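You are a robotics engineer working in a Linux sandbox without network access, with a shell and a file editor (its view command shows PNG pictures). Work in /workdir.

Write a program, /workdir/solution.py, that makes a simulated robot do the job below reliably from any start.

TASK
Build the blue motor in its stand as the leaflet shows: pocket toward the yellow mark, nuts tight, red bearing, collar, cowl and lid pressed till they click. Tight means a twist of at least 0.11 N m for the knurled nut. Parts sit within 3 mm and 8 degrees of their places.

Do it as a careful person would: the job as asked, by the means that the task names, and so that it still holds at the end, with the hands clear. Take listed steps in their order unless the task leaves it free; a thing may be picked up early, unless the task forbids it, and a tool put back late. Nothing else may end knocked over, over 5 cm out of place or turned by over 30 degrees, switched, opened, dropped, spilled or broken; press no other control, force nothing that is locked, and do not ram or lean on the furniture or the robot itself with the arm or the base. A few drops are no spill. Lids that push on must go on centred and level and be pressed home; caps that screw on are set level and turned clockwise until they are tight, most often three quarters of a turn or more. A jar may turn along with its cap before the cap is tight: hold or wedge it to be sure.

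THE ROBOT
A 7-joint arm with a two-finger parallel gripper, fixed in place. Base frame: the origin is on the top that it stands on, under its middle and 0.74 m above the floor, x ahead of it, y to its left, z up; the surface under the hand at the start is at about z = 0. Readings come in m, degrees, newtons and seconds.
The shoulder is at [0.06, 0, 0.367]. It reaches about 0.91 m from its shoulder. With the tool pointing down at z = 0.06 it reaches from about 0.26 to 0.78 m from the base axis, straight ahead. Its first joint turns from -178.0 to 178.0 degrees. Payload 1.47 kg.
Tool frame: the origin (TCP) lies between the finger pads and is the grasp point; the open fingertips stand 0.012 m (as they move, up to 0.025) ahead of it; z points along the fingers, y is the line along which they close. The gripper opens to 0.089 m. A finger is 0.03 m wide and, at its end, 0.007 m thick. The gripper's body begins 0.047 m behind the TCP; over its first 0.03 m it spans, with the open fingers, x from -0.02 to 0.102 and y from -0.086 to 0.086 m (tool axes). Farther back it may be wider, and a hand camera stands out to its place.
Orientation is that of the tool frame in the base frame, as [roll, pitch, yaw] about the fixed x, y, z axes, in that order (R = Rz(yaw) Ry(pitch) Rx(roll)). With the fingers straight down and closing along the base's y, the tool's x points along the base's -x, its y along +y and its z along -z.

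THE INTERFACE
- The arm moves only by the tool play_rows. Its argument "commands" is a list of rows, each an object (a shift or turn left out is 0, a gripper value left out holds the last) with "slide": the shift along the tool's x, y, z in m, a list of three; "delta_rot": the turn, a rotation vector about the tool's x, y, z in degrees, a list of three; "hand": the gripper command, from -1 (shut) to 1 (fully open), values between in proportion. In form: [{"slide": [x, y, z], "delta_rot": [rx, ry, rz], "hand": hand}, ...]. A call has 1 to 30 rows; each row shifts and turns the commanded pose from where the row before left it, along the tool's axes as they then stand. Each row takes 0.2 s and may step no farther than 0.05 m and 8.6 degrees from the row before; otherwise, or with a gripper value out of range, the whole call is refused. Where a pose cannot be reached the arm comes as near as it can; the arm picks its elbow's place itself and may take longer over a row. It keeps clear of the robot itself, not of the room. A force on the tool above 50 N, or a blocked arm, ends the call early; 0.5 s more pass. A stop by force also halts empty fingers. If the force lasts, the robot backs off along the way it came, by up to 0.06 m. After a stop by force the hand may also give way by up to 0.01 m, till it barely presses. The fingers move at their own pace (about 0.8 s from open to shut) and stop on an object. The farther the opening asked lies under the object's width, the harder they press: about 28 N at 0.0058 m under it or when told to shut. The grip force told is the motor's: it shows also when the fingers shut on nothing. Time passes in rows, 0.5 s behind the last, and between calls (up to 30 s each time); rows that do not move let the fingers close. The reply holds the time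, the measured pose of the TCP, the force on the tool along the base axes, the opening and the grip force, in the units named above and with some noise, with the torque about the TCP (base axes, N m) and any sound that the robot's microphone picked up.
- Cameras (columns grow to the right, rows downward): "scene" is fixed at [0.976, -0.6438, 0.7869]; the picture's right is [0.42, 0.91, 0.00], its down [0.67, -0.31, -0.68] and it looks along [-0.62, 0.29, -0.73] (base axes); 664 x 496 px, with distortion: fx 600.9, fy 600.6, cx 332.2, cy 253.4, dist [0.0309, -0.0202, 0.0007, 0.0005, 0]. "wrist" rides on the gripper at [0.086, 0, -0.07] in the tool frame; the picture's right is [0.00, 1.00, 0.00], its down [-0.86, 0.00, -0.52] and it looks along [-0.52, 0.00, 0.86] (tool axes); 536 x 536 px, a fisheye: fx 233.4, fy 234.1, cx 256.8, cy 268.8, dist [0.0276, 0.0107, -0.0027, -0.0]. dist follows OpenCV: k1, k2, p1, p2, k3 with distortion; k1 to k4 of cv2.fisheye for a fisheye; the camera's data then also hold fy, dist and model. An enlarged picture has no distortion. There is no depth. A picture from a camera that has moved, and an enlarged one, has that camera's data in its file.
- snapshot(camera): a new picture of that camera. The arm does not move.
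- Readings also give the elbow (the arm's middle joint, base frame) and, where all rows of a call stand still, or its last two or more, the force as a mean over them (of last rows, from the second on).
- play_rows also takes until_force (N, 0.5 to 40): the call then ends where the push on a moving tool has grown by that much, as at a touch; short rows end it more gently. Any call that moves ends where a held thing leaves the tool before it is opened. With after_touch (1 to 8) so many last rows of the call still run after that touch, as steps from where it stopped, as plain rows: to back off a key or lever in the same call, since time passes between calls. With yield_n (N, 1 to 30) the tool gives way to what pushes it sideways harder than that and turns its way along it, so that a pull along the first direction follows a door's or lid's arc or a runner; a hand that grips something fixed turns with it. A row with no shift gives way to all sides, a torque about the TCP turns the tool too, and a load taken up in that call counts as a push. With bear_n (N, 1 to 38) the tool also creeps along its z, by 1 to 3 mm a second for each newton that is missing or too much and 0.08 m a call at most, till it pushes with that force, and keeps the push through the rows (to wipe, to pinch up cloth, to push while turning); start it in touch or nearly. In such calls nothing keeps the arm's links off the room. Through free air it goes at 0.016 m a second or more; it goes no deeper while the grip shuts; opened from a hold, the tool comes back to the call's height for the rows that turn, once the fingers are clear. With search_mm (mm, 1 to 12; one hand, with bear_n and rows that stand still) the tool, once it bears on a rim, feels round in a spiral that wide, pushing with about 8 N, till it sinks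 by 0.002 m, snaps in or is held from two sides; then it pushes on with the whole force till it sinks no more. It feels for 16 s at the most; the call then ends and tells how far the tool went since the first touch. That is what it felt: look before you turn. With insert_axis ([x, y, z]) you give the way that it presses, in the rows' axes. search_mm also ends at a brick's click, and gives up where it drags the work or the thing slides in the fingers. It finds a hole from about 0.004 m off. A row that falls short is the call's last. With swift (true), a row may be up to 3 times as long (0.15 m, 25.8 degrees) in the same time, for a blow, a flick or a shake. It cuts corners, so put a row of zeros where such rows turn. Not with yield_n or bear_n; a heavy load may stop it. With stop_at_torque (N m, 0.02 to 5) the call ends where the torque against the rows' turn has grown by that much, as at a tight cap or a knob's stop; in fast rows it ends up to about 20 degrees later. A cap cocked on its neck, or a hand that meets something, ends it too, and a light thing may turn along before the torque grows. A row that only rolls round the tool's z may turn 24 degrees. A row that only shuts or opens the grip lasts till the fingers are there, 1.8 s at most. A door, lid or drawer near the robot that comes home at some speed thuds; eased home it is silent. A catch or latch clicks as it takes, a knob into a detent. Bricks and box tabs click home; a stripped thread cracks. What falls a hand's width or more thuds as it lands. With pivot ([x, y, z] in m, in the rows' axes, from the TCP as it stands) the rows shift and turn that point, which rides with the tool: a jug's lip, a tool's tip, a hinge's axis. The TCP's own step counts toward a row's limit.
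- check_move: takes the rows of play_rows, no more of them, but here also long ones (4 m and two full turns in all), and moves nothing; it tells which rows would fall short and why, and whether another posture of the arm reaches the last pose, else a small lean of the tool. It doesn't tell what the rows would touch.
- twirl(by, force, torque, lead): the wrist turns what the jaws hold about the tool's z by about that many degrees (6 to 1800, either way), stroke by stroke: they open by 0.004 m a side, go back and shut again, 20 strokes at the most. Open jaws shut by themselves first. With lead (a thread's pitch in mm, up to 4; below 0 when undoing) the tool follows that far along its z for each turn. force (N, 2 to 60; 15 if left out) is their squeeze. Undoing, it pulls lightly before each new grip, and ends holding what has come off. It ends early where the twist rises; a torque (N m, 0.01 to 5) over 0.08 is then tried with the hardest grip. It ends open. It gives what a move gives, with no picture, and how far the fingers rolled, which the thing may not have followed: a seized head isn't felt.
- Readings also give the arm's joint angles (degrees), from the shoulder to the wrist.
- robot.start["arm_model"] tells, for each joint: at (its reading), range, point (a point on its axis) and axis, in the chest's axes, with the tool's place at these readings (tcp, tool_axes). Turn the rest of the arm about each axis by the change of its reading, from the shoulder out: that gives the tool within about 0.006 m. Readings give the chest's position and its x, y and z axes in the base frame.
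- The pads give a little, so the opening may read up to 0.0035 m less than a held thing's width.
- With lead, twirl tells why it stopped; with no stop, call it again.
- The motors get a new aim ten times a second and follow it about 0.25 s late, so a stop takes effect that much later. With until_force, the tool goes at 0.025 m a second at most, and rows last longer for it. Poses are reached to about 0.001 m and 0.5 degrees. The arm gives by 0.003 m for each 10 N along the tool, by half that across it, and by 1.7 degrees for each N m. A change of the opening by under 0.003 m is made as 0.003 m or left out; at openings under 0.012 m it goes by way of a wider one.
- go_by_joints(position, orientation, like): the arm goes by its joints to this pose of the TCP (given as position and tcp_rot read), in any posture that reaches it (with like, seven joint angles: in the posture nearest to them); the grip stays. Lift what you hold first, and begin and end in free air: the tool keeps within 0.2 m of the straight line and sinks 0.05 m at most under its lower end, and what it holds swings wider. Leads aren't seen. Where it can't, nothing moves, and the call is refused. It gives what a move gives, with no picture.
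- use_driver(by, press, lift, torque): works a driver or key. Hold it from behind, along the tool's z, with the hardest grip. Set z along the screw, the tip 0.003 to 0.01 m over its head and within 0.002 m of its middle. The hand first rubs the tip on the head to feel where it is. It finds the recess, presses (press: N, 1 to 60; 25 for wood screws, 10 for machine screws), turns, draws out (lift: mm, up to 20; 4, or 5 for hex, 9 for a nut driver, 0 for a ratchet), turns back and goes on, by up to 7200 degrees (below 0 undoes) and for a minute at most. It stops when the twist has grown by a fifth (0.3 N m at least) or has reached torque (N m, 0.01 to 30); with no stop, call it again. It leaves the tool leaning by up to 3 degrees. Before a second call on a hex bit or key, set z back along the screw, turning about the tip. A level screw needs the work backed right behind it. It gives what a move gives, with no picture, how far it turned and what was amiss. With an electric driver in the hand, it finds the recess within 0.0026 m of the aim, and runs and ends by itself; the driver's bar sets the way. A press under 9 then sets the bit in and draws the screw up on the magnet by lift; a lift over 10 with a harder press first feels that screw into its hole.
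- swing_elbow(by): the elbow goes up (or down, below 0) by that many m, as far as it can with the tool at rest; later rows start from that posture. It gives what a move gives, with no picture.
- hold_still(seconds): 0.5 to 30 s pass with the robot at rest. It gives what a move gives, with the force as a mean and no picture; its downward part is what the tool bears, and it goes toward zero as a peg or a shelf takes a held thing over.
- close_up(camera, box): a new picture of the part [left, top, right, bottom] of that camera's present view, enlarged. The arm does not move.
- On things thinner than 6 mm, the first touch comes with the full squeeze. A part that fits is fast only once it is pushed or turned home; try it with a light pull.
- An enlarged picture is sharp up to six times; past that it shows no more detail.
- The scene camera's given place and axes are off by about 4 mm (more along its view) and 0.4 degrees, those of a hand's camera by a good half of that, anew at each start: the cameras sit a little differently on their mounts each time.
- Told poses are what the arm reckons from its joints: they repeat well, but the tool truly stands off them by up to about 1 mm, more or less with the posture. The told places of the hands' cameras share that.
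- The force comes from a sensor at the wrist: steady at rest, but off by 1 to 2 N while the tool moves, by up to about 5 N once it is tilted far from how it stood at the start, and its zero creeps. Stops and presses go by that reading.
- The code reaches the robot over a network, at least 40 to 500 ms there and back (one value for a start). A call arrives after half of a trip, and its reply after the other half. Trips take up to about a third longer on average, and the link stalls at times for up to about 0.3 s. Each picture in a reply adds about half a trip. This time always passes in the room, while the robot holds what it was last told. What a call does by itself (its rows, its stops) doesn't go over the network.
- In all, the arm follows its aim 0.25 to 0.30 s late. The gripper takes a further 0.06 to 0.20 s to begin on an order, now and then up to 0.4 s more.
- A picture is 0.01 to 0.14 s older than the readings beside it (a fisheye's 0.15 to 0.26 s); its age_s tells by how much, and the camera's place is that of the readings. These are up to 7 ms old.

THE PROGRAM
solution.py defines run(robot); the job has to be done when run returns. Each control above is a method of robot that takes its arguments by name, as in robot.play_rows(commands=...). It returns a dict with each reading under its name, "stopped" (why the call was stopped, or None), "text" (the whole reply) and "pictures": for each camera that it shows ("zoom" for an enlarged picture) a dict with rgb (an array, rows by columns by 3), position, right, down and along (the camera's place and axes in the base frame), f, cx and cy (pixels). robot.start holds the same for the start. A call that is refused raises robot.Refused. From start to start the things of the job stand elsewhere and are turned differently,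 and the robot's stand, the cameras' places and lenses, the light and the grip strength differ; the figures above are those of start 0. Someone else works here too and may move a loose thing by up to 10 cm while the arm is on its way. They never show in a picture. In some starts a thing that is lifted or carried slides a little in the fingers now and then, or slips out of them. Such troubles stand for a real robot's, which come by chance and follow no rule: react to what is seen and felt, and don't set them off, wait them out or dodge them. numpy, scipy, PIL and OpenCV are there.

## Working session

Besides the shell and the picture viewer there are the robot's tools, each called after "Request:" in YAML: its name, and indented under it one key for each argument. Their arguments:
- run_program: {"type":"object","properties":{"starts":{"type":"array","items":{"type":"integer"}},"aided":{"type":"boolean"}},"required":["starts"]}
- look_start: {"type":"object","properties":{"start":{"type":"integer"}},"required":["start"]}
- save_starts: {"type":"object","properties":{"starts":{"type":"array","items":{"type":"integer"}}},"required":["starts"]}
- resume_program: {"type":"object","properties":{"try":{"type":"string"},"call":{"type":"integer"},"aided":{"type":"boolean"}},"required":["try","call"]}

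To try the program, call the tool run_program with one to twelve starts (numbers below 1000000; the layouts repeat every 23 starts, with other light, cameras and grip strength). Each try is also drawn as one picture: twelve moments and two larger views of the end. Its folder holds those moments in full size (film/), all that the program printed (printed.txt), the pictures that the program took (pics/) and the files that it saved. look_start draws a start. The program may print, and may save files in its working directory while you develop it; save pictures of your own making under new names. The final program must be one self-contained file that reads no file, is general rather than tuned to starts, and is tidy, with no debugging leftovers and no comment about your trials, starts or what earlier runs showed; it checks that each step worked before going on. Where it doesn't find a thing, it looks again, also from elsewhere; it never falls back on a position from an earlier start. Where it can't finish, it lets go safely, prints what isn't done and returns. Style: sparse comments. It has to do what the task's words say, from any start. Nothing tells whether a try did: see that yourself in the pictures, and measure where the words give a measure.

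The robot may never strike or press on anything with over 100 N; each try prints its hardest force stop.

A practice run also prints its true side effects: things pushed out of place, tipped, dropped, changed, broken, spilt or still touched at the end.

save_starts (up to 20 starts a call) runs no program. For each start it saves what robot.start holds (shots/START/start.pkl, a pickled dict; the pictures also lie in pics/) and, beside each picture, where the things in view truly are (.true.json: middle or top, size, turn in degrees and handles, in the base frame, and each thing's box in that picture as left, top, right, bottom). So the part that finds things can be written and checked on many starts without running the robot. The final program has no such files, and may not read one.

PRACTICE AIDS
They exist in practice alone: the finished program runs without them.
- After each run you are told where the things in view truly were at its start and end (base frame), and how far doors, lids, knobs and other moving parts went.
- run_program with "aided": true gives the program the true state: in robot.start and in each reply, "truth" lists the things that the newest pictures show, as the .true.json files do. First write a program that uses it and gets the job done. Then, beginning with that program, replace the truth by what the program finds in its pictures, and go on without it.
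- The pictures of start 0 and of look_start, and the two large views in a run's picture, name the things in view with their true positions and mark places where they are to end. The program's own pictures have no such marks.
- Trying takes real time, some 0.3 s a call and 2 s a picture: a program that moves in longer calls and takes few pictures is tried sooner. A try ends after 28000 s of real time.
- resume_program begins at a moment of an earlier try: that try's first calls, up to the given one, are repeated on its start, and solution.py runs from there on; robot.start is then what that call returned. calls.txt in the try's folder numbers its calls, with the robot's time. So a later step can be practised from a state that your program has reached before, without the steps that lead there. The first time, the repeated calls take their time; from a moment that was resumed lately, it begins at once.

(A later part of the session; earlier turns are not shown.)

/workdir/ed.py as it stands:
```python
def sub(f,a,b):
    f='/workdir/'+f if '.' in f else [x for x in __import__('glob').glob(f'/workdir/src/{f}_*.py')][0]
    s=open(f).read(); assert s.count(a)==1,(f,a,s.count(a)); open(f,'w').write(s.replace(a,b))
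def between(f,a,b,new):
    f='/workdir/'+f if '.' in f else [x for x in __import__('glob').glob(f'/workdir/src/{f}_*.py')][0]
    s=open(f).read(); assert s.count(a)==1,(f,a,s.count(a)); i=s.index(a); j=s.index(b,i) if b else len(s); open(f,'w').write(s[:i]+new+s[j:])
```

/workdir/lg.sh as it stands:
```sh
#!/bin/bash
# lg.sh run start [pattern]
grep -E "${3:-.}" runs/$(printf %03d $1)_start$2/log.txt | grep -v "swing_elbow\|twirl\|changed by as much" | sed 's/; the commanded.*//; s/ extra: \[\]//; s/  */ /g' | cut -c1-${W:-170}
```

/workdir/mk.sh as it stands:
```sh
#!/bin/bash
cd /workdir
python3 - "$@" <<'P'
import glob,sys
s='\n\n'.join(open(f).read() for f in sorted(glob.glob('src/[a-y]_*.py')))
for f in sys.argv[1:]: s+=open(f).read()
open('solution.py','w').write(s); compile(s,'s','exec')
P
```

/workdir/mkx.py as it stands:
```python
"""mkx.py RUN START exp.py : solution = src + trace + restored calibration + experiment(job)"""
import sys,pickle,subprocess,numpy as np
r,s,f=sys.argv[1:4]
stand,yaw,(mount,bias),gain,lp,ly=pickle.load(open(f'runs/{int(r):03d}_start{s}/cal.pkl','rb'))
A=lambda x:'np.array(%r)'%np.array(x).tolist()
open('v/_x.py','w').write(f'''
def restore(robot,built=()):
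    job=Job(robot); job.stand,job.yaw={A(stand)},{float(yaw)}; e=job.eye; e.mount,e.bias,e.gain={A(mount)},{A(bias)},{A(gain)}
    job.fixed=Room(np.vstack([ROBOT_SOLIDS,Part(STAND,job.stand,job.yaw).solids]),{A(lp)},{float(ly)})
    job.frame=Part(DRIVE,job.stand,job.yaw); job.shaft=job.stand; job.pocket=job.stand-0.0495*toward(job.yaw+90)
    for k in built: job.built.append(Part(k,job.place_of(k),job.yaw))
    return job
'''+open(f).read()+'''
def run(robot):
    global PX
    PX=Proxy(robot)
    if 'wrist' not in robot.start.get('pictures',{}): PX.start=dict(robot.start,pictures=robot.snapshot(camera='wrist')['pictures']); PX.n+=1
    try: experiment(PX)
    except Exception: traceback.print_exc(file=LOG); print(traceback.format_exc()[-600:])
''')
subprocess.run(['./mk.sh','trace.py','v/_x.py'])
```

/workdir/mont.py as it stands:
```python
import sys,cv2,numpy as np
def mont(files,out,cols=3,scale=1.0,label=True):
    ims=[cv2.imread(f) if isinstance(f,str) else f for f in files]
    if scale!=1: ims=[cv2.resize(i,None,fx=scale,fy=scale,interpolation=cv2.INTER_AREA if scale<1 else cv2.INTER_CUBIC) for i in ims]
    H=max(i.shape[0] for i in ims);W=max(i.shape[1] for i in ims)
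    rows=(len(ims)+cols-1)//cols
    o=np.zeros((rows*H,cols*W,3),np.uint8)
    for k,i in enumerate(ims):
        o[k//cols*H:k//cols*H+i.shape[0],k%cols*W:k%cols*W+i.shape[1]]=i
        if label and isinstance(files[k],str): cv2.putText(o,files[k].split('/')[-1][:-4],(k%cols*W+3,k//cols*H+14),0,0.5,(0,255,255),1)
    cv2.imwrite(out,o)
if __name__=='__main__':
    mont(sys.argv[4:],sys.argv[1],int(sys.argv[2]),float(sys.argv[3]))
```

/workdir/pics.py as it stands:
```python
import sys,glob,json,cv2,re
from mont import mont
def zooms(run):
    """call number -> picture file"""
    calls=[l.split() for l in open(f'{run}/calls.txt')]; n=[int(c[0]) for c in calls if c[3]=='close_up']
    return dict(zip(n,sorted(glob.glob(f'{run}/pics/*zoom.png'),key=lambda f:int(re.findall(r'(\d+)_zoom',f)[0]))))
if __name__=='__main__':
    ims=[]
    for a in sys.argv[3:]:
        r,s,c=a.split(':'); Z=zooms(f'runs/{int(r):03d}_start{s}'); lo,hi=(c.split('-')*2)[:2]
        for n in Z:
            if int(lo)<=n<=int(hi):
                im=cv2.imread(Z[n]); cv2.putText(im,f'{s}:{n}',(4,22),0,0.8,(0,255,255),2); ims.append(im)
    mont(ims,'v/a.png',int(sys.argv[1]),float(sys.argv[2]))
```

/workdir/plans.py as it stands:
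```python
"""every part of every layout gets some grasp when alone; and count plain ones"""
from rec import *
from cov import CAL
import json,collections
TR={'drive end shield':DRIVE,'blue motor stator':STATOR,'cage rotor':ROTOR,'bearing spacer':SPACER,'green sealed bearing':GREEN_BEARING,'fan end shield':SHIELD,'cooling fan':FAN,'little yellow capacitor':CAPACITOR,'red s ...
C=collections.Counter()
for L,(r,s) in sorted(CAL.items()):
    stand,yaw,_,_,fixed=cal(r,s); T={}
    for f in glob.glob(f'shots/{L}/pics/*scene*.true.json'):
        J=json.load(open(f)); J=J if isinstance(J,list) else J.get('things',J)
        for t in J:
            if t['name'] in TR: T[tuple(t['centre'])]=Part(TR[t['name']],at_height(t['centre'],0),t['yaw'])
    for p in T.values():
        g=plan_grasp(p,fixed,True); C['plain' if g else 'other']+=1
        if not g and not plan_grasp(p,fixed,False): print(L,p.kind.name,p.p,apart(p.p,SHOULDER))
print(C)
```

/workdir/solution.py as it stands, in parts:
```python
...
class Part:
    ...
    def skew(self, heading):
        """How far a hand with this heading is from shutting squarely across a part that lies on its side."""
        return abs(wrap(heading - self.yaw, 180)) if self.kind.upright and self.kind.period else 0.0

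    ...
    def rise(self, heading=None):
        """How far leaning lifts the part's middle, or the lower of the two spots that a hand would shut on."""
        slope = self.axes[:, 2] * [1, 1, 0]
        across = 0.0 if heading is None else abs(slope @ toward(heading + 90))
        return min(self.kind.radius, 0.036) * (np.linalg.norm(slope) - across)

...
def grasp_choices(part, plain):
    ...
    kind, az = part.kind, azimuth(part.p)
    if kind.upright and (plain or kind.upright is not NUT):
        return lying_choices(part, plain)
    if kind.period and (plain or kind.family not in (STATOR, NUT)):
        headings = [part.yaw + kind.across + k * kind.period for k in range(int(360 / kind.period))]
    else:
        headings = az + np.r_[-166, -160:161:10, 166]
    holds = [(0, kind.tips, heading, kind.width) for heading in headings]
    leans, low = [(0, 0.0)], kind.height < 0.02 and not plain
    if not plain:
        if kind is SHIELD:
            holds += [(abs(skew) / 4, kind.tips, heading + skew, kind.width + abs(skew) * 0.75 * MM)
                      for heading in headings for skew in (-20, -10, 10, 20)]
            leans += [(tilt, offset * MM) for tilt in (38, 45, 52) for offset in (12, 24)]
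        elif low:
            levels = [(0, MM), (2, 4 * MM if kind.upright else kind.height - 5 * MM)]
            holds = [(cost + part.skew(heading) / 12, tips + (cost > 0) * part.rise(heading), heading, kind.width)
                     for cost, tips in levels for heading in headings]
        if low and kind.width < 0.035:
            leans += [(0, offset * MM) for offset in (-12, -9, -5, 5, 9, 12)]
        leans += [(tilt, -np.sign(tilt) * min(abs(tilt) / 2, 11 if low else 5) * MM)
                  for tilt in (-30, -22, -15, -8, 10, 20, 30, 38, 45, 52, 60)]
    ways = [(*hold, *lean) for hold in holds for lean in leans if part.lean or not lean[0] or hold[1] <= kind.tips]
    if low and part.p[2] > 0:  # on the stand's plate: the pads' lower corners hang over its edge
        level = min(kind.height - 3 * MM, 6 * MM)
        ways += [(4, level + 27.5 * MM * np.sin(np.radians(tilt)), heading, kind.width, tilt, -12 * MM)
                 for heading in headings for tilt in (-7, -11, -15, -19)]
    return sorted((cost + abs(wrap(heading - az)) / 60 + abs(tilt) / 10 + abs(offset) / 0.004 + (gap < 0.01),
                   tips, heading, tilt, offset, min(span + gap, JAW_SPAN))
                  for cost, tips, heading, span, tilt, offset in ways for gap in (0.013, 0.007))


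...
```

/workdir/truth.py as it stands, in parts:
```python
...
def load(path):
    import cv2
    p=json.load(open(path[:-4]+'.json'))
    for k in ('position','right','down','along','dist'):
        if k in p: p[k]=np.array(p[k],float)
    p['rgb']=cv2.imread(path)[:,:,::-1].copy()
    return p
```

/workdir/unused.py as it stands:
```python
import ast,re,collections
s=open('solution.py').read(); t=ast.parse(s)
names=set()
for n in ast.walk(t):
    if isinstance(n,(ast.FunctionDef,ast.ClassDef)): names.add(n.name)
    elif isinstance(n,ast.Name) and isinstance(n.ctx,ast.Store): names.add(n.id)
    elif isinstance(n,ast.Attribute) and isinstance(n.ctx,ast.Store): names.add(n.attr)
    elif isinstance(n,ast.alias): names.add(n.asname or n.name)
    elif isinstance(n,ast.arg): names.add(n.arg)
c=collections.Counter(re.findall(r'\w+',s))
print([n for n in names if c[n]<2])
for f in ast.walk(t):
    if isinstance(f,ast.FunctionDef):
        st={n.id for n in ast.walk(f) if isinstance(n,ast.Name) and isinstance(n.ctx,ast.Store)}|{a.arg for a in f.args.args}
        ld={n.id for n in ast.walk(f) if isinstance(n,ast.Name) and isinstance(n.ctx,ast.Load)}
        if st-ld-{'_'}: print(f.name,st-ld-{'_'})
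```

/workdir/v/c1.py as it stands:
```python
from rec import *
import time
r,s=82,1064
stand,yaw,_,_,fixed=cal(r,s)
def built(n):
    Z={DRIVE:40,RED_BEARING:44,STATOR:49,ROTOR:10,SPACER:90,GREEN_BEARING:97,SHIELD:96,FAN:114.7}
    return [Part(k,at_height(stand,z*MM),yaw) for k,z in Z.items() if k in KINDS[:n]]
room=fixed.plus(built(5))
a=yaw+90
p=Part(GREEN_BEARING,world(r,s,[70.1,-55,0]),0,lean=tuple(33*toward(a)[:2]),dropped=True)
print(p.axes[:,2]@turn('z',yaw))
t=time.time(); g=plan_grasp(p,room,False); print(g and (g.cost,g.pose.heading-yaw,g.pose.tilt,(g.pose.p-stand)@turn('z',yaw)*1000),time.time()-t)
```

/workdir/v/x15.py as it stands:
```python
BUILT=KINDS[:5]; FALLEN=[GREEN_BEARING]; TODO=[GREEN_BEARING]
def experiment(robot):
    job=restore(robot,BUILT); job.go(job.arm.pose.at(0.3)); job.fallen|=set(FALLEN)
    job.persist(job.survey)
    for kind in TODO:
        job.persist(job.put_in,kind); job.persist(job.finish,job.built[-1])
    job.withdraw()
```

```bash
cd /workdir && ./mk.sh; grep -h -B4 -A2 "above 50\|force.*50\|Blocked" runs/084_start756/log.txt | grep -v "sweep\| via " | cut -c1-210 | head -14; echo ---; for s in 749 750 751 752 753 754 755 756; do grep -A3 "measure .*LEAN" runs/084_start$s/log.txt | grep "\] lift" | sed 's/  */ /g' | cut -c1-95 | sed "s/^/$s /" | head -7; done; echo ---; for s in 750 753; do grep -B400 "GAVE UP the spacer" runs/084_start$s/log.txt | grep "spacer" | grep -v "in hand" | sed 's/  */ /g; s/extra.*//' | cut -c1-150 | tail -7;  done
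```

```text
[1238] set_down [195.1 165.3   0. ]
[1244] measure fan [194.9 164.8   0. ] 1.00 TRUE [194.9 165.2   6. ] z[0.0, 0.012] tilt0 yaw12.0 extra: [('green', 0.51, [-71.0, -52.0]), ('space', 0.42, [-110.0, 48.0]), ('green', 0.41, [203.0, -109.0]), ('spa
[1253] lift fan [194.9 164.8   0. ] cost 0.0 tilt 0 roll 0 w 44.7 [ 0.2  0.  24.8] 
[1255]    * play_rows {} stops so far: 1, the hardest at 50 N | stopped in row 21: the force on the tool passed its limit at 50 N (the readings are from after the stop); the commanded pose is now the measured o
[1255] GAVE UP the arm was stopped: stopped in row 21: the force on the tool passed its limit at 50 N (the readings are from after the stop); the commanded pose is now the measured one
[1257]    * play_rows {'until_force': 4} stops so far: 1, the hardest at 50 N | stopped in row 2: the force on the tool changed by as much as was asked; the commanded pose now lies on the row's line, as far alo
[1265] measure lid [-105.4 -105.7    0. ] 1.00 TRUE [-105.2 -105.7    9. ] z[0.0, 0.018] tilt0 yaw-22.0 extra: [('green', 0.51, [-71.0, -52.0]), ('space', 0.42, [-110.0, 48.0]), ('green', 0.41, [203.0, -109.0])
[1274] lift lid [-105.3 -105.7    0. ] cost 0.0 tilt 0 roll 0 w 30.0 [-0.2 -0.  31.2] 
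--
[1310]    * swing_elbow {'by': 0.2} out of reach, approached as far as the arm can: row 1 | stops so far: 1, the hardest at 50 N
[1314] set_down [  59.9 -135.5    0. ]
[1323] lift lid [  59.9 -135.5    0. ] cost 1.5 tilt 60 roll 30 w 29.5 [-15.   0.  29.] 
[1330]    * play_rows {'until_force': 3} stops so far: 1, the hardest at 50 N | stopped in row 13: the force on the tool changed by as much as was asked; the commanded pose now lies on the row's line, as far al
[1332] set_down [  59.9 -120.1    0. ]
---
749 [754] lift FAIL fan [ 81.8 -49.1 0. ] cost 4.1 tilt -8 roll 20 w 57.3 None 2TRUE [-108.9 -14. 6
749 [773] lift fan [ 79.3 -33.4 0. ] cost 12.0 tilt -30 roll 30 w 44.7 [14.4 -0. 26. ] 
750 [680] lift FAIL fan [85.8 54.6 0. ] cost 3.8 tilt -8 roll 0 w 56.4 None 2TRUE [86.2 55.1 9. ] z
750 [698] lift FAIL fan [85.6 57.4 0. ] cost 4.1 tilt -8 roll 20 w 56.8 None 2TRUE [86.2 57.1 9. ] 
752 [1137] lift FAIL fan [33.5 87. 0. ] cost 8.4 tilt -8 roll 90 w 57.7 None 2TRUE [34.1 87.8 9. ] 
752 [1154] lift FAIL fan [53.4 85.9 0. ] cost 8.8 tilt 0 roll -80 w 51.5 None 2TRUE [54.1 87.9 9. ]
753 [940] lift collar [ 59.6 -104.5 0. ] cost 0.0 tilt 0 roll 0 w 14.7 [-0. 0. 25.7] 
753 [1244] lift collar [ 60.4 -105.2 0. ] cost 0.0 tilt 0 roll 0 w 14.7 [-0.4 0. 25.6] 
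755 [664] lift fan [-118.1 -58. 0. ] cost 0.7 tilt 0 roll -40 w 44.8 [-0.2 0. 24.8] 
756 [468] lift spacer [117.6 20.1 0. ] cost 8.6 tilt 0 roll 41 w 14.7 [11.7 -0. 26.8] 
756 [1399] lift knurled nut [105.2 -45.5 0. ] cost 0.0 tilt 0 roll 0 w 15.5 [-0.8 -0. 26.4] 
756 [1426] lift knurled nut [106.3 -45.7 0. ] cost 0.0 tilt 0 roll 0 w 15.5 [ 0.9 0. 25.7] 
756 [1732] lift knurled nut [105.5 -44.9 0. ] cost 0.0 tilt 0 roll 0 w 15.5 [-0.4 0. 25.9] 
---
[1241] measure spacer [-90.4 104. 0. ] 1.00 TRUE [-89.8 104.1 4. ] z[0.0, 0.007] tilt0 yaw31.0 
[1273] measure spacer [-90.3 104. 0. ] 1.00 TRUE [-89.8 104.1 4. ] z[0.0, 0.007] tilt0 yaw31.0 
[1305] measure spacer [-90.1 104.2 0. ] 1.00 TRUE [-89.8 104.1 4. ] z[0.0, 0.007] tilt0 yaw31.0 
[1337] measure spacer [-90.4 104.1 0. ] 1.00 TRUE [-89.8 104.1 4. ] z[0.0, 0.007] tilt0 yaw31.0 
[1372] measure spacer [-90.1 104.2 0. ] 1.00 TRUE [-89.8 104.1 4. ] z[0.0, 0.007] tilt0 yaw31.0 
[1404] measure spacer [-90.4 104.1 0. ] 1.00 TRUE [-89.8 104.1 4. ] z[0.0, 0.007] tilt0 yaw31.0 
[1428] GAVE UP the spacer could not be picked up
[1157] measure spacer [103.8 -90.1 0. ] 1.00 TRUE [103.8 -87.1 4. ] z[0.0, 0.007] tilt180 yaw-166.0 
[1182] measure spacer [103.8 -90. 0. ] 1.00 TRUE [103.8 -87.1 4. ] z[0.0, 0.007] tilt180 yaw-166.0 
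[1206] measure spacer [103.8 -90. 0. ] 1.00 TRUE [103.8 -87.1 4. ] z[0.0, 0.007] tilt180 yaw-166.0 
[1230] measure spacer LEAN 18 [103.7 -90.5 0. ] 1.00 TRUE [103.8 -87.1 4. ] z[0.0, 0.007] tilt180 yaw-166.0 
[1254] measure spacer [104.6 -89.9 0. ] 1.00 TRUE [103.8 -87.1 4. ] z[0.0, 0.007] tilt180 yaw-166.0 
[1281] measure spacer [104.3 -89.9 0. ] 0.64 TRUE [103.8 -87.1 4. ] z[0.0, 0.007] tilt180 yaw-166.0 
[1300] GAVE UP the spacer could not be picked up
```

```bash
cd /workdir && cat > v/e1.py <<'E'
from ed import *
sub('g','''    leans, low = [(0, 0.0)], kind.height < 0.02 and not plain
''','''    leans, low = [(0, 0.0)], kind.height < 0.02 and not plain
    small = low and kind.width < 0.035
''')
sub('g','''            holds = [(cost + part.skew(heading) / 12, tips + (cost > 0) * part.rise(heading), heading, kind.width)
                     for cost, tips in levels for heading in headings]
        if low and kind.width < 0.035:
''','''            holds = [(cost + part.skew(heading) / 12, tips + (small and cost > 0) * part.rise(heading), heading,
                      kind.width) for cost, tips in levels for heading in headings]
        if small:
''')
sub('g','''    ways = [(*hold, *lean) for hold in holds for lean in leans if part.lean or not lean[0] or hold[1] <= kind.tips]
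''','''    ways = [(*hold, *lean) for hold in holds for lean in leans
            if small and part.lean or not lean[0] or hold[1] <= kind.tips]
''')
E
PYTHONPATH=. python3 v/e1.py && ./mk.sh && PYTHONPATH=.:$PYTHONPATH python3 v/c1.py && timeout 60 python3 plans.py | tail -1; awk 'length>120' solution.py | wc -l; python3 unused.py; diff -r src src_082 | grep -c '^[<>]'; tail -12 solution.py; rm -rf src_085; cp -r src src_085; cp solution.py v/solution_085.py
```

```text
[0.545 0.    0.839]
(np.float64(7.498377561625068), np.float64(2.3477932640647197), -8, array([ 69.057, -55.043,  34.623])) 1.2420496940612793
Counter({'plain': 284, 'other': 84})
0
['__post_init__', 'run']
19
            self.shaft = tip.p if tip.sure > 0.6 else part.p
        return part


def run(robot):
    job = Job(robot)
    try:
        job.build()
    except Exception as trouble:
        print(f"Stopped: {trouble}. Not done:", ", ".join(kind.name for kind in KINDS if kind not in job.done))
    with suppress(Trouble, robot.Refused):
        job.withdraw()
```

```bash
cd /workdir && python3 mkx.py 82 1064 v/x15.py
```

```text
(no output)
```

Request:
resume_program:
  try: "082_start1064"
  call: 394

```text
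start 1064: the program ran to its end; ended at 645 s after 79 calls; force stops 0; side effects: none; picture: runs/085_start1064/film.png
truly, at the start (base frame, m): drive end shield middle [0.3, 0.063, 0.04], turned -145.0 degrees; blue motor stator middle [0.178, 0.053, 0.025], turned 42.0 degrees; cage rotor middle [0.197, 0.151, 0.064], turned -139.0 degrees; bearing spacer middle [0.286, 0.228, 0.004], turned -64.0 degrees; green sealed bearing middle [0.456, 0.128, 0.004], turned 6.0 degrees; fan end shield middle [0.595, 0.362, 0.009], turned -134.0 degrees; cooling fan middle [0.698, 0.424, 0.006], turned 107.0 degrees; little yellow capacitor middle [0.531, 0.423, 0.022], turned 87.0 degrees; red sealed bearing middle [0.257, 0.002, 0.004], turned 58.0 degrees; knurled nut middle [0.23, 0.094, 0.007], turned 23.0 degrees; knurled nut middle [0.283, -0.056, 0.007], turned 95.0 degrees; knurled nut middle [0.369, 0.032, 0.007], turned -48.0 degrees; knurled nut middle [0.301, 0.296, 0.007], turned -27.0 degrees; fan collar middle [0.507, 0.175, 0.004], turned 164.0 degrees; blue fan cowl middle [0.588, 0.51, 0.018], turned -49.0 degrees; pocket lid middle [0.382, -0.045, 0.009], turned -62.0 degrees
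truly, at the end (base frame, m): drive end shield middle [0.371, 0.195, 0.08], turned -135.0 degrees; blue motor stator middle [0.383, 0.183, 0.074], turned 45.0 degrees; cage rotor middle [0.372, 0.195, 0.074], turned -142.0 degrees; green sealed bearing middle [0.372, 0.195, 0.101], turned 54.0 degrees; fan end shield middle [0.595, 0.362, 0.009], turned -134.0 degrees; cooling fan middle [0.698, 0.424, 0.006], turned 107.0 degrees; little yellow capacitor middle [0.531, 0.423, 0.022], turned 87.0 degrees; knurled nut middle [0.234, 0.097, 0.007], turned 30.0 degrees; knurled nut middle [0.283, -0.056, 0.007], turned 95.0 degrees; knurled nut middle [0.369, 0.032, 0.007], turned -48.0 degrees; knurled nut middle [0.301, 0.296, 0.007], turned -27.0 degrees; fan collar middle [0.507, 0.175, 0.004], turned 164.0 degrees; blue fan cowl middle [0.588, 0.51, 0.018], turned -49.0 degrees; pocket lid middle [0.382, -0.045, 0.009], turned -62.0 degrees; rotor rest middle [0.442, 0.35, 0.024], turned 45.0 degrees; leaflet middle [0.212, 0.46, 0.133], turned 40.0 degrees
```

```bash
cd /workdir && ./mk.sh && cmp solution.py v/solution_085.py && W=150 ./lg.sh 85 1064 | grep -v "sweep\| via " | tail -12
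```

```text
[26] survey [371.9 193.6 0. ] 44.6 mount [-2.5 -0.5 1.1 -0.9 1.9 -0.6] [-0.7 0.7 0. -0.9 0.9 0. ] gain [0.96, 1.0, 1.02] knurl:0.97 knurl:0.95 knurl:0
[31] measure green bearing LEAN 33 [ 70. -54.8 0. ] 0.43 
[40] lift green bearing [ 70. -55. 0.] cost 7.7 tilt -8 roll 20 w 21.6 [ 6. 0. 34.6] 
[45] set_down [119. -59.7 0. ]
[50] measure green bearing [118.1 -59.6 0. ] 1.00 
[59] lift green bearing [118.1 -59.6 0. ] cost 0.0 tilt 0 roll 0 w 21.6 [ 0. 0. 27.2] 
[61] in hand green d [-0.1 0. 0. ] q 0.83 [118.1 -59.5 -0. ] w 21.6 
[65] in hand green d [-0.5 -0. -0. ] q 0.92 [ 0.9 0.3 154.1] w 21.6 
[73] bear 5 yield_n foot [ 1.1 0.1 96.7] w 21.6 [-0.15, -0.27, 1.06]
[78] locate green bearing [ 0.6 -0.1 97. ] yaw -0.0 q 0.84 
[78] DONE green bearing t 643 shaft [0. 0. 0.]
```

Request:
run_program:
  starts: [1072,1073,1074,1075,1076,1077,1078,1079,1080,1081]

```text
start 1072: the program ran to its end; ended at 2077 s after 924 calls; force stops 0; side effects: none; picture: runs/086_start1072/film.png
truly, at the start (base frame, m): drive end shield middle [0.328, -0.132, 0.04], turned -48.0 degrees; blue motor stator middle [0.11, -0.18, 0.025], turned 146.0 degrees; cage rotor middle [0.658, 0.011, 0.064], turned -19.0 degrees; bearing spacer middle [0.419, -0.244, 0.004], turned -42.0 degrees; green sealed bearing middle [0.227, -0.157, 0.004], turned 144.0 degrees; fan end shield middle [0.684, -0.296, 0.009], turned -176.0 degrees; cooling fan middle [0.678, -0.168, 0.006], turned 10.0 degrees; little yellow capacitor middle [0.192, -0.015, 0.022], turned 172.0 degrees; red sealed bearing middle [0.524, -0.03, 0.004], turned -108.0 degrees; knurled nut middle [0.288, -0.006, 0.007], turned 64.0 degrees; knurled nut middle [0.208, -0.243, 0.007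], turned -171.0 degrees; knurled nut middle [0.379, -0.226, 0.007], turned -152.0 degrees; knurled nut middle [0.445, -0.285, 0.007], turned -94.0 degrees; fan collar middle [0.429, -0.321, 0.004], turned -103.0 degrees; blue fan cowl middle [0.825, -0.265, 0.018], turned 110.0 degrees; pocket lid middle [0.544, -0.23, 0.009], turned -128.0 degrees
truly, at the end (base frame, m): drive end shield middle [0.45, -0.125, 0.08], turned -90.0 degrees; blue motor stator middle [0.45, -0.141, 0.074], turned 0.0 degrees; fan end shield middle [0.451, -0.124, 0.105], turned -180.0 degrees; cooling fan middle [0.451, -0.124, 0.121], turned 25.0 degrees; knurled nut middle [0.424, -0.098, 0.114], turned 37.0 degrees; knurled nut middle [0.477, -0.151, 0.114], turned -138.0 degrees; knurled nut middle [0.477, -0.098, 0.114], turned -174.0 degrees; knurled nut middle [0.424, -0.151, 0.114], turned -71.0 degrees; blue fan cowl middle [0.451, -0.124, 0.125], turned 130.0 degrees; pocket lid middle [0.45, -0.173, 0.092], turned 168.0 degrees; rotor rest middle [0.61, -0.065, 0.024], turned 0.0 degrees; leaflet middle [0.413, 0.178, 0.133], turned -5.0 degrees

start 1073: the program ran to its end; ended at 2096 s after 991 calls; force stops 0; side effects: none; picture: runs/086_start1073/film.png
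truly, at the start (base frame, m): drive end shield middle [0.172, -0.39, 0.04], turned -82.0 degrees; blue motor stator middle [0.273, -0.306, 0.025], turned -93.0 degrees; cage rotor middle [0.49, -0.154, 0.064], turned -152.0 degrees; bearing spacer middle [0.52, -0.302, 0.004], turned 56.0 degrees; green sealed bearing middle [0.442, -0.342, 0.004], turned -39.0 degrees; fan end shield middle [0.726, -0.219, 0.009], turned -171.0 degrees; cooling fan middle [0.359, -0.205, 0.006], turned 179.0 degrees; little yellow capacitor middle [0.299, -0.143, 0.022], turned 123.0 degrees; red sealed bearing middle [0.545, -0.352, 0.004], turned -46.0 degrees; knurled nut middle [0.08, -0.328, 0.007], turned 51.0 degrees; knurled nut middle [0.492, -0.427, 0.007], turned -87.0 degrees; knurled nut middle [0.617, -0.269, 0.007], turned -141.0 degrees; knurled nut middle [0.199, -0.215, 0.007], turned 40.0 degrees; fan collar middle [0.714, -0.322, 0.004], turned -100.0 degrees; blue fan cowl middle [0.803, -0.318, 0.018], turned 137.0 degrees; pocket lid middle [0.532, -0.053, 0.009], turned -145.0 degrees
truly, at the end (base frame, m): drive end shield middle [0.45, -0.225, 0.08], turned -90.0 degrees; blue motor stator middle [0.45, -0.242, 0.074], turned -1.0 degrees; fan end shield middle [0.451, -0.225, 0.105], turned 179.0 degrees; cooling fan middle [0.45, -0.225, 0.121], turned -149.0 degrees; knurled nut middle [0.424, -0.199, 0.114], turned 113.0 degrees; knurled nut middle [0.424, -0.252, 0.114], turned -59.0 degrees; knurled nut middle [0.477, -0.199, 0.114], turned -177.0 degrees; knurled nut middle [0.477, -0.252, 0.114], turned 78.0 degrees; blue fan cowl middle [0.451, -0.225, 0.125], turned 163.0 degrees; pocket lid middle [0.45, -0.274, 0.092], turned 130.0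 degrees; rotor rest middle [0.61, -0.165, 0.024], turned 0.0 degrees; leaflet middle [0.476, 0.106, 0.133], turned -6.0 degrees

start 1074: the program ran to its end; ended at 2031 s after 890 calls; force stops 0; side effects: none; picture: runs/086_start1074/film.png
truly, at the start (base frame, m): drive end shield middle [0.272, -0.028, 0.04], turned -84.0 degrees; blue motor stator middle [0.118, -0.222, 0.025], turned -173.0 degrees; cage rotor middle [0.592, 0.019, 0.064], turned -143.0 degrees; bearing spacer middle [0.376, -0.14, 0.004], turned -94.0 degrees; green sealed bearing middle [0.509, 0.035, 0.004], turned 16.0 degrees; fan end shield middle [0.584, -0.224, 0.009], turned -65.0 degrees; cooling fan middle [0.385, -0.014, 0.006], turned 167.0 degrees; little yellow capacitor middle [0.527, -0.063, 0.022], turned 73.0 degrees; red sealed bearing middle [0.322, -0.177, 0.004], turned 131.0 degrees; knurled nut middle [0.299, -0.228, 0.007], turned -62.0 degrees; knurled nut middle [0.324, -0.284, 0.007], turned -35.0 degrees; knurled nut middle [0.479, -0.252, 0.007], turned -70.0 degrees; knurled nut middle [0.658, -0.179, 0.007], turned 84.0 degrees; fan collar middle [0.375, -0.196, 0.004], turned 49.0 degrees; blue fan cowl middle [0.7, -0.253, 0.018], turned -134.0 degrees; pocket lid middle [0.202, -0.189, 0.009], turned 86.0 degrees
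truly, at the end (base frame, m): drive end shield middle [0.45, -0.125, 0.08], turned -90.0 degrees; blue motor stator middle [0.451, -0.141, 0.074], turned 2.0 degrees; fan end shield middle [0.45, -0.124, 0.105], turned -2.0 degrees; cooling fan middle [0.45, -0.125, 0.121], turned 118.0 degrees; knurled nut middle [0.423, -0.151, 0.114], turned -34.0 degrees; knurled nut middle [0.424, -0.098, 0.114], turned -18.0 degrees; knurled nut middle [0.477, -0.098, 0.114], turned -89.0 degrees; knurled nut middle [0.476, -0.151, 0.114], turned 70.0 degrees; blue fan cowl middle [0.45, -0.124, 0.125], turned -113.0 degrees; pocket lid middle [0.452, -0.174, 0.092], turned 50.0 degrees; rotor rest middle [0.61, -0.065, 0.024], turned 0.0 degrees; leaflet middle [0.525, 0.197, 0.133], turned -9.0 degrees

start 1075: the program ran to its end; ended at 2109 s after 987 calls; force stops 0; side effects: none; picture: runs/086_start1075/film.png
truly, at the start (base frame, m): drive end shield middle [0.29, 0.065, 0.04], turned -32.0 degrees; blue motor stator middle [0.29, 0.204, 0.025], turned 124.0 degrees; cage rotor middle [0.45, 0.343, 0.064], turned -3.0 degrees; bearing spacer middle [0.196, 0.428, 0.004], turned -107.0 degrees; green sealed bearing middle [0.291, 0.468, 0.004], turned 88.0 degrees; fan end shield middle [0.505, 0.58, 0.009], turned 7.0 degrees; cooling fan middle [0.686, 0.522, 0.006], turned -75.0 degrees; little yellow capacitor middle [0.117, 0.245, 0.022], turned 126.0 degrees; red sealed bearing middle [0.197, 0.253, 0.004], turned -92.0 degrees; knurled nut middle [0.27, 0.418, 0.007], turned 73.0 degrees; knurled nut middle [0.456, 0.258, 0.007], turned 27.0 degrees; knurled nut middle [0.487, 0.411, 0.007], turned -6.0 degrees; knurled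 nut middle [0.472, 0.498, 0.007], turned -171.0 degrees; fan collar middle [0.337, 0.152, 0.004], turned -54.0 degrees; blue fan cowl middle [0.605, 0.482, 0.018], turned -23.0 degrees; pocket lid middle [0.116, 0.4, 0.009], turned 78.0 degrees
truly, at the end (base frame, m): drive end shield middle [0.301, 0.336, 0.08], turned 45.0 degrees; blue motor stator middle [0.312, 0.325, 0.074], turned 45.0 degrees; fan end shield middle [0.301, 0.337, 0.105], turned -46.0 degrees; cooling fan middle [0.3, 0.337, 0.121], turned -83.0 degrees; knurled nut middle [0.301, 0.374, 0.114], turned 4.0 degrees; knurled nut middle [0.3, 0.299, 0.114], turned 35.0 degrees; knurled nut middle [0.263, 0.337, 0.114], turned -35.0 degrees; knurled nut middle [0.338, 0.336, 0.114], turned 152.0 degrees; blue fan cowl middle [0.301, 0.337, 0.125], turned -20.0 degrees; pocket lid middle [0.335, 0.302, 0.092], turned -49.0 degrees; rotor rest middle [0.371, 0.491, 0.024], turned 45.0 degrees; leaflet middle [-0.006, 0.509, 0.133], turned 43.0 degrees

start 1076: the program ran to its end; ended at 2190 s after 917 calls; force stops 0; side effects: none; picture: runs/086_start1076/film.png
truly, at the start (base frame, m): drive end shield middle [0.108, 0.374, 0.04], turned 129.0 degrees; blue motor stator middle [0.23, 0.276, 0.025], turned -126.0 degrees; cage rotor middle [0.273, 0.48, 0.064], turned 137.0 degrees; bearing spacer middle [0.223, 0.514, 0.004], turned -27.0 degrees; green sealed bearing middle [0.044, 0.422, 0.004], turned 61.0 degrees; fan end shield middle [0.341, 0.726, 0.009], turned -9.0 degrees; cooling fan middle [0.567, 0.469, 0.006], turned -163.0 degrees; little yellow capacitor middle [0.222, 0.186, 0.022], turned 38.0 degrees; red sealed bearing middle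 [0.034, 0.246, 0.004], turned 15.0 degrees; knurled nut middle [0.123, 0.453, 0.007], turned -51.0 degrees; knurled nut middle [0.258, 0.658, 0.007], turned -53.0 degrees; knurled nut middle [0.339, 0.501, 0.007], turned -160.0 degrees; knurled nut middle [0.382, 0.439, 0.007], turned 157.0 degrees; fan collar middle [0.429, 0.603, 0.004], turned 15.0 degrees; blue fan cowl middle [0.461, 0.484, 0.018], turned 145.0 degrees; pocket lid middle [0.334, 0.362, 0.009], turned 82.0 degrees
truly, at the end (base frame, m): drive end shield middle [0.23, 0.407, 0.08], turned 135.0 degrees; blue motor stator middle [0.242, 0.395, 0.074], turned 44.0 degrees; fan end shield middle [0.23, 0.407, 0.105], turned -46.0 degrees; cooling fan middle [0.231, 0.406, 0.121], turned -160.0 degrees; knurled nut middle [0.231, 0.444, 0.114], turned -141.0 degrees; knurled nut middle [0.268, 0.406, 0.114], turned -107.0 degrees; knurled nut middle [0.23, 0.369, 0.114], turned 101.0 degrees; knurled nut middle [0.193, 0.407, 0.114], turned 113.0 degrees; fan collar middle [0.231, 0.407, 0.131], turned 11.0 degrees; blue fan cowl middle [0.23, 0.407, 0.125], turned 140.0 degrees; pocket lid middle [0.265, 0.372, 0.093], turned -136.0 degrees; rotor rest middle [0.301, 0.562, 0.024], turned 45.0 degrees

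start 1077: the program ran to its end; ended at 2204 s after 1143 calls; force stops 0; side effects: none; picture: runs/086_start1077/film.png
truly, at the start (base frame, m): drive end shield middle [0.484, 0.125, 0.04], turned 118.0 degrees; blue motor stator middle [0.369, 0.22, 0.025], turned -130.0 degrees; cage rotor middle [0.643, 0.571, 0.064], turned 169.0 degrees; bearing spacer middle [0.409, 0.349, 0.004], turned -150.0 degrees; green sealed bearing middle [0.62, 0.404, 0.004], turned -30.0 degrees; fan end shield middle [0.609, 0.239, 0.009], turned -117.0 degrees; cooling fan middle [0.464, 0.518, 0.006], turned -23.0 degrees; little yellow capacitor middle [0.395, 0.452, 0.022], turned 100.0 degrees; red sealed bearing middle [0.377, 0.401, 0.004], turned -106.0 degrees; knurled nut middle [0.44, 0.253, 0.007], turned 146.0 degrees; knurled nut middle [0.731, 0.277, 0.007], turned -77.0 degrees; knurled nut middle [0.385, 0.298, 0.007], turned 36.0 degrees; knurled nut middle [0.685, 0.26, 0.007], turned 69.0 degrees; fan collar middle [0.672, 0.392, 0.004], turned 60.0 degrees; blue fan cowl middle [0.712, 0.522, 0.018], turned -19.0 degrees; pocket lid middle [0.368, 0.083, 0.009], turned -45.0 degrees
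truly, at the end (base frame, m): drive end shield middle [0.513, 0.336, 0.08], turned 135.0 degrees; blue motor stator middle [0.525, 0.325, 0.074], turned 45.0 degrees; fan end shield middle [0.513, 0.337, 0.105], turned -46.0 degrees; cooling fan middle [0.513, 0.336, 0.121], turned -30.0 degrees; knurled nut middle [0.513, 0.374, 0.114], turned 131.0 degrees; knurled nut middle [0.551, 0.336, 0.114], turned -80.0 degrees; knurled nut middle [0.513, 0.299, 0.114], turned 25.0 degrees; knurled nut middle [0.476, 0.336, 0.114], turned 106.0 degrees; blue fan cowl middle [0.513, 0.337, 0.125], turned -15.0 degrees; pocket lid middle [0.548, 0.302, 0.092], turned -105.0 degrees; rotor rest middle [0.583, 0.491, 0.024], turned 45.0 degrees; leaflet middle [0.222, 0.484, 0.133], turned 46.0 degrees

start 1078: the program ran to its end; ended at 1976 s after 862 calls; force stops 0; side effects: none; picture: runs/086_start1078/film.png
truly, at the start (base frame, m): drive end shield middle [0.503, -0.128, 0.04], turned 0.0 degrees; blue motor stator middle [0.203, -0.038, 0.025], turned -1.0 degrees; cage rotor middle [0.832, -0.088, 0.064], turned 157.0 degrees; bearing spacer middle [0.574, -0.161, 0.004], turned 64.0 degrees; green sealed bearing middle [0.852, -0.196, 0.004], turned -65.0 degrees; fan end shield middle [0.727, -0.152, 0.009], turned -14.0 degrees; cooling fan middle [0.837, 0.026, 0.006], turned 2.0 degrees; little yellow capacitor middle [0.354, 0.166, 0.022], turned -44.0 degrees; red sealed bearing middle [0.459, 0.174, 0.004], turned 139.0 degrees; knurled nut middle [0.389, 0.023, 0.007], turned 113.0 degrees; knurled nut middle [0.587, -0.219, 0.007], turned -50.0 degrees; knurled nut middle [0.311, 0.022, 0.007], turned -156.0 degrees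; knurled nut middle [0.76, -0.031, 0.007], turned -134.0 degrees; fan collar middle [0.395, -0.204, 0.004], turned -15.0 degrees; blue fan cowl middle [0.674, -0.064, 0.018], turned 174.0 degrees; pocket lid middle [0.407, -0.134, 0.009], turned -21.0 degrees
truly, at the end (base frame, m): drive end shield middle [0.501, -0.025, 0.08], turned 0.0 degrees; blue motor stator middle [0.501, -0.042, 0.074], turned 2.0 degrees; fan end shield middle [0.501, -0.025, 0.105], turned 0.0 degrees; cooling fan middle [0.5, -0.025, 0.121], turned 0.0 degrees; knurled nut middle [0.527, 0.001, 0.114], turned 51.0 degrees; knurled nut middle [0.474, 0.001, 0.114], turned -57.0 degrees; knurled nut middle [0.474, -0.052, 0.114], turned -177.0 degrees; knurled nut middle [0.527, -0.052, 0.114], turned -163.0 degrees; blue fan cowl middle [0.501, -0.025, 0.125], turned -179.0 degrees; pocket lid middle [0.503, -0.074, 0.093], turned -90.0 degrees; rotor rest middle [0.66, 0.035, 0.024], turned 0.0 degrees; leaflet middle [0.446, 0.316, 0.133], turned -1.0 degrees

start 1079: the program ran to its end; ended at 1990 s after 880 calls; force stops 0; side effects: none; picture: runs/086_start1079/film.png
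truly, at the start (base frame, m): drive end shield middle [0.178, -0.358, 0.04], turned 34.0 degrees; blue motor stator middle [0.29, -0.278, 0.025], turned -35.0 degrees; cage rotor middle [0.46, -0.305, 0.064], turned -29.0 degrees; bearing spacer middle [0.422, -0.395, 0.004], turned -177.0 degrees; green sealed bearing middle [0.258, -0.519, 0.004], turned -6.0 degrees; fan end shield middle [0.398, -0.534, 0.009], turned 65.0 degrees; cooling fan middle [0.586, -0.519, 0.006], turned 23.0 degrees; little yellow capacitor middle [0.256, -0.175, 0.022], turned 50.0 degrees; red sealed bearing middle [0.169, -0.228, 0.004], turned -88.0 degrees; knurled nut middle [0.337, -0.495, 0.007], turned -29.0 degrees; knurled nut middle [0.221, -0.248, 0.007], turned -169.0 degrees; knurled nut middle [0.226, -0.433, 0.007], turned 80.0 degrees; knurled nut middle [0.048, -0.327, 0.007], turned 79.0 degrees; fan collar middle [0.511, -0.363, 0.004], turned 111.0 degrees; blue fan cowl middle [0.541, -0.604, 0.018], turned -40.0 degrees; pocket lid middle [0.358, -0.185, 0.009], turned 104.0 degrees
truly, at the end (base frame, m): drive end shield middle [0.336, -0.372, 0.08], turned 45.0 degrees; blue motor stator middle [0.325, -0.384, 0.074], turned -44.0 degrees; fan end shield middle [0.337, -0.372, 0.105], turned 45.0 degrees; cooling fan middle [0.336, -0.372, 0.121], turned 13.0 degrees; knurled nut middle [0.374, -0.372, 0.114], turned -55.0 degrees; knurled nut middle [0.299, -0.372, 0.114], turned -175.0 degrees; knurled nut middle [0.336, -0.409, 0.114], turned 100.0 degrees; knurled nut middle [0.336, -0.334, 0.114], turned 94.0 degrees; blue fan cowl middle [0.337, -0.372, 0.125], turned -33.0 degrees; pocket lid middle [0.302, -0.407, 0.092], turned 1.0 degrees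; rotor rest middle [0.492, -0.442, 0.024], turned -45.0 degrees; leaflet middle [0.601, -0.169, 0.133], turned -50.0 degrees

start 1080: the program ran to its end; ended at 899 s after 673 calls; force stops 0; side effects: none; picture: runs/086_start1080/film.png
truly, at the start (base frame, m): drive end shield middle [0.338, 0.093, 0.04], turned 102.0 degrees; blue motor stator middle [0.161, 0.292, 0.025], turned -119.0 degrees; cage rotor middle [0.593, 0.484, 0.064], turned -50.0 degrees; bearing spacer middle [0.381, 0.449, 0.004], turned -28.0 degrees; green sealed bearing middle [0.31, 0.426, 0.004], turned 146.0 degrees; fan end shield middle [0.522, 0.35, 0.009], turned 42.0 degrees; cooling fan middle [0.56, 0.562, 0.006], turned 137.0 degrees; little yellow capacitor middle [0.259, 0.322, 0.022], turned -133.0 degrees; red sealed bearing middle [0.191, 0.105, 0.004], turned -72.0 degrees; knurled nut middle [0.59, 0.38, 0.007], turned -32.0 degrees; knurled nut middle [0.3, 0.234, 0.007], turned -19.0 degrees; knurled nut middle [0.53, 0.462, 0.007], turned -130.0 degrees; knurled nut middle [0.419, 0.394, 0.007], turned 3.0 degrees; fan collar middle [0.482, 0.574, 0.004], turned 139.0 degrees; blue fan cowl middle [0.708, 0.458, 0.018], turned -161.0 degrees; pocket lid middle [0.202, 0.194, 0.009], turned -89.0 degrees
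truly, at the end (base frame, m): drive end shield middle [0.372, 0.335, 0.08], turned 135.0 degrees; blue motor stator middle [0.167, 0.325, 0.025], turned -124.0 degrees; cage rotor middle [0.593, 0.484, 0.064], turned -50.0 degrees; bearing spacer middle [0.381, 0.449, 0.004], turned -28.0 degrees; green sealed bearing middle [0.31, 0.426, 0.004], turned 146.0 degrees; fan end shield middle [0.522, 0.35, 0.009], turned 42.0 degrees; cooling fan middle [0.56, 0.562, 0.006], turned 137.0 degrees; little yellow capacitor middle [0.255, 0.283, 0.022], turned -136.0 degrees; red sealed bearing middle [0.372, 0.335, 0.048], turned -63.0 degrees; knurled nut middle [0.59, 0.38, 0.007], turned -32.0 degrees; knurled nut middle [0.3, 0.234, 0.007], turned -19.0 degrees; knurled nut middle [0.53, 0.462, 0.007], turned -130.0 degrees; knurled nut middle [0.329, 0.484, 0.007], turned 16.0 degrees; fan collar middle [0.482, 0.574, 0.004], turned 139.0 degrees; blue fan cowl middle [0.708, 0.458, 0.018], turned -161.0 degrees; pocket lid middle [0.202, 0.194, 0.009], turned -89.0 degrees
Stopped: the stator could not be picked up. Not done: stator, rotor, spacer, green bearing, fan end shield, knurled nut, fan, collar, cowl, capacitor, lid

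start 1081: the program ran to its end; ended at 2167 s after 896 calls; force stops 0; side effects: none; picture: runs/086_start1081/film.png
truly, at the start (base frame, m): drive end shield middle [0.232, -0.139, 0.04], turned 130.0 degrees; blue motor stator middle [0.117, -0.186, 0.025], turned -27.0 degrees; cage rotor middle [0.388, -0.349, 0.064], turned -56.0 degrees; bearing spacer middle [0.622, -0.367, 0.004], turned -162.0 degrees; green sealed bearing middle [0.708, -0.28, 0.004], turned 99.0 degrees; fan end shield middle [0.7, -0.354, 0.009], turned -89.0 degrees; cooling fan middle [0.468, -0.056, 0.006], turned -32.0 degrees; little yellow capacitor middle [0.503, -0.25, 0.022], turned 134.0 degrees; red sealed bearing middle [0.46, -0.371, 0.004], turned -106.0 degrees; knurled nut middle [0.487, -0.313, 0.007], turned -172.0 degrees; knurled nut middle [0.277, -0.411, 0.007], turned 16.0 degrees; knurled nut middle [0.532, -0.424, 0.007], turned -74.0 degrees; knurled nut middle [0.141, -0.415, 0.007], turned -118.0 degrees; fan collar middle [0.323, -0.165, 0.004], turned 43.0 degrees; blue fan cowl middle [0.571, -0.299, 0.018], turned -66.0 degrees; pocket lid middle [0.285, -0.31, 0.009], turned 15.0 degrees
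truly, at the end (base frame, m): drive end shield middle [0.4, -0.225, 0.08], turned 90.0 degrees; blue motor stator middle [0.401, -0.241, 0.074], turned 2.0 degrees; fan end shield middle [0.401, -0.224, 0.105], turned -91.0 degrees; cooling fan middle [0.4, -0.224, 0.121], turned -23.0 degrees; knurled nut middle [0.427, -0.198, 0.114], turned 162.0 degrees; knurled nut middle [0.374, -0.251, 0.114], turned 136.0 degrees; knurled nut middle [0.374, -0.198, 0.114], turned -62.0 degrees; knurled nut middle [0.427, -0.251, 0.114], turned -57.0 degrees; blue fan cowl middle [0.401, -0.224, 0.125], turned -35.0 degrees; pocket lid middle [0.402, -0.273, 0.092], turned -22.0 degrees; rotor rest middle [0.56, -0.165, 0.024], turned 0.0 degrees; leaflet middle [0.363, 0.099, 0.133], turned -3.0 degrees
```

```bash
cd /workdir && python3 - <<'E'
import pics,json
run='runs/086_start1080'; Z=pics.zooms(run)
calls=[l.split() for l in open(run+'/calls.txt')]
out=[]
for n,f in Z.items():
    if n>150:
        j=json.load(open(f[:-4]+'.json')); p=j['position']; a=j['along']; t=(0.03-p[2])/a[2]
        out.append('%d:(%.2f,%.2f)z%.2f'%(n,p[0]+t*a[0],p[1]+t*a[1],p[2]))
print(' '.join(out[:130]))
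E
```

```text
153:(0.26,0.17)z0.26 154:(0.26,0.17)z0.26 164:(0.31,0.15)z0.13 169:(0.33,0.16)z0.10 178:(0.35,0.31)z0.23 205:(0.27,0.24)z0.26 208:(0.12,0.26)z0.26 209:(0.12,0.26)z0.26 217:(0.18,0.29)z0.17 232:(0.15,0.23)z0.26 233:(0.15,0.23)z0.26 241:(0.18,0.32)z0.17 245:(0.15,0.23)z0.26 246:(0.15,0.23)z0.26 251:(0.08,0.27)z0.26 252:(0.08,0.27)z0.26 261:(0.13,0.28)z0.17 279:(0.15,0.23)z0.26 280:(0.15,0.23)z0.26 284:(0.19,0.21)z0.26 285:(0.19,0.21)z0.26 292:(0.26,0.32)z0.17 306:(0.15,0.23)z0.26 307:(0.15,0.23)z0.26 311:(0.20,0.20)z0.26 312:(0.20,0.20)z0.26 319:(0.25,0.28)z0.17 330:(0.15,0.23)z0.26 331:(0.15,0.23)z0.26 335:(0.20,0.20)z0.26 336:(0.20,0.20)z0.26 343:(0.26,0.29)z0.17 354:(0.15,0.23)z0.26 355:(0.15,0.23)z0.26 360:(0.20,0.20)z0.26 361:(0.20,0.20)z0.26 368:(0.26,0.29)z0.17 382:(0.13,0.18)z0.40 383:(0.13,0.18)z0.40 384:(0.13,0.18)z0.40 385:(0.13,0.18)z0.40 389:(0.11,0.19)z0.40 390:(0.11,0.19)z0.40 391:(0.11,0.19)z0.40 392:(0.11,0.19)z0.40 396:(0.22,0.27)z0.40 397:(0.22,0.27)z0.40 398:(0.22,0.27)z0.40 399:(0.22,0.27)z0.40 404:(0.24,0.06)z0.40 405:(0.24,0.06)z0.40 406:(0.24,0.06)z0.40 407:(0.24,0.06)z0.40 411:(0.32,0.17)z0.40 412:(0.32,0.17)z0.40 413:(0.32,0.17)z0.40 414:(0.32,0.17)z0.40 418:(0.35,0.41)z0.40 419:(0.35,0.41)z0.40 420:(0.35,0.41)z0.40 421:(0.35,0.41)z0.40 425:(0.46,0.30)z0.40 426:(0.46,0.30)z0.40 427:(0.46,0.30)z0.40 428:(0.46,0.30)z0.40 432:(0.35,0.13)z0.40 433:(0.35,0.13)z0.40 434:(0.35,0.13)z0.40 435:(0.35,0.13)z0.40 439:(0.32,0.17)z0.40 440:(0.32,0.17)z0.40 441:(0.32,0.17)z0.40 442:(0.32,0.17)z0.40 446:(0.52,0.30)z0.40 447:(0.52,0.30)z0.40 448:(0.52,0.30)z0.40 449:(0.52,0.30)z0.40 453:(0.56,0.34)z0.40 454:(0.56,0.34)z0.40 455:(0.56,0.34)z0.40 456:(0.56,0.34)z0.40 461:(0.15,0.23)z0.26 462:(0.15,0.23)z0.26 466:(0.20,0.20)z0.26 467:(0.20,0.20)z0.26 474:(0.26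,0.28)z0.17 488:(0.15,0.23)z0.26 489:(0.15,0.23)z0.26 493:(0.20,0.20)z0.26 494:(0.20,0.20)z0.26 501:(0.25,0.29)z0.17 514:(0.15,0.23)z0.26 515:(0.15,0.23)z0.26 519:(0.20,0.20)z0.26 520:(0.20,0.20)z0.26 527:(0.25,0.28)z0.17 538:(0.15,0.23)z0.26 539:(0.15,0.23)z0.26 543:(0.20,0.20)z0.26 544:(0.20,0.20)z0.26 551:(0.25,0.29)z0.17 562:(0.15,0.23)z0.26 563:(0.15,0.23)z0.26 567:(0.20,0.20)z0.26 568:(0.20,0.20)z0.26 575:(0.25,0.29)z0.17 589:(0.15,0.23)z0.26 590:(0.15,0.23)z0.26 594:(0.20,0.20)z0.26 595:(0.20,0.20)z0.26 602:(0.25,0.29)z0.17 615:(0.15,0.23)z0.26 616:(0.15,0.23)z0.26 620:(0.20,0.21)z0.26 621:(0.20,0.21)z0.26 628:(0.26,0.29)z0.17 642:(0.15,0.23)z0.26 643:(0.15,0.23)z0.26 647:(0.20,0.20)z0.26 648:(0.20,0.20)z0.26 655:(0.25,0.29)z0.17 666:(0.27,0.24)z0.26 669:(0.26,0.22)z0.26 672:(0.28,0.25)z0.26
```

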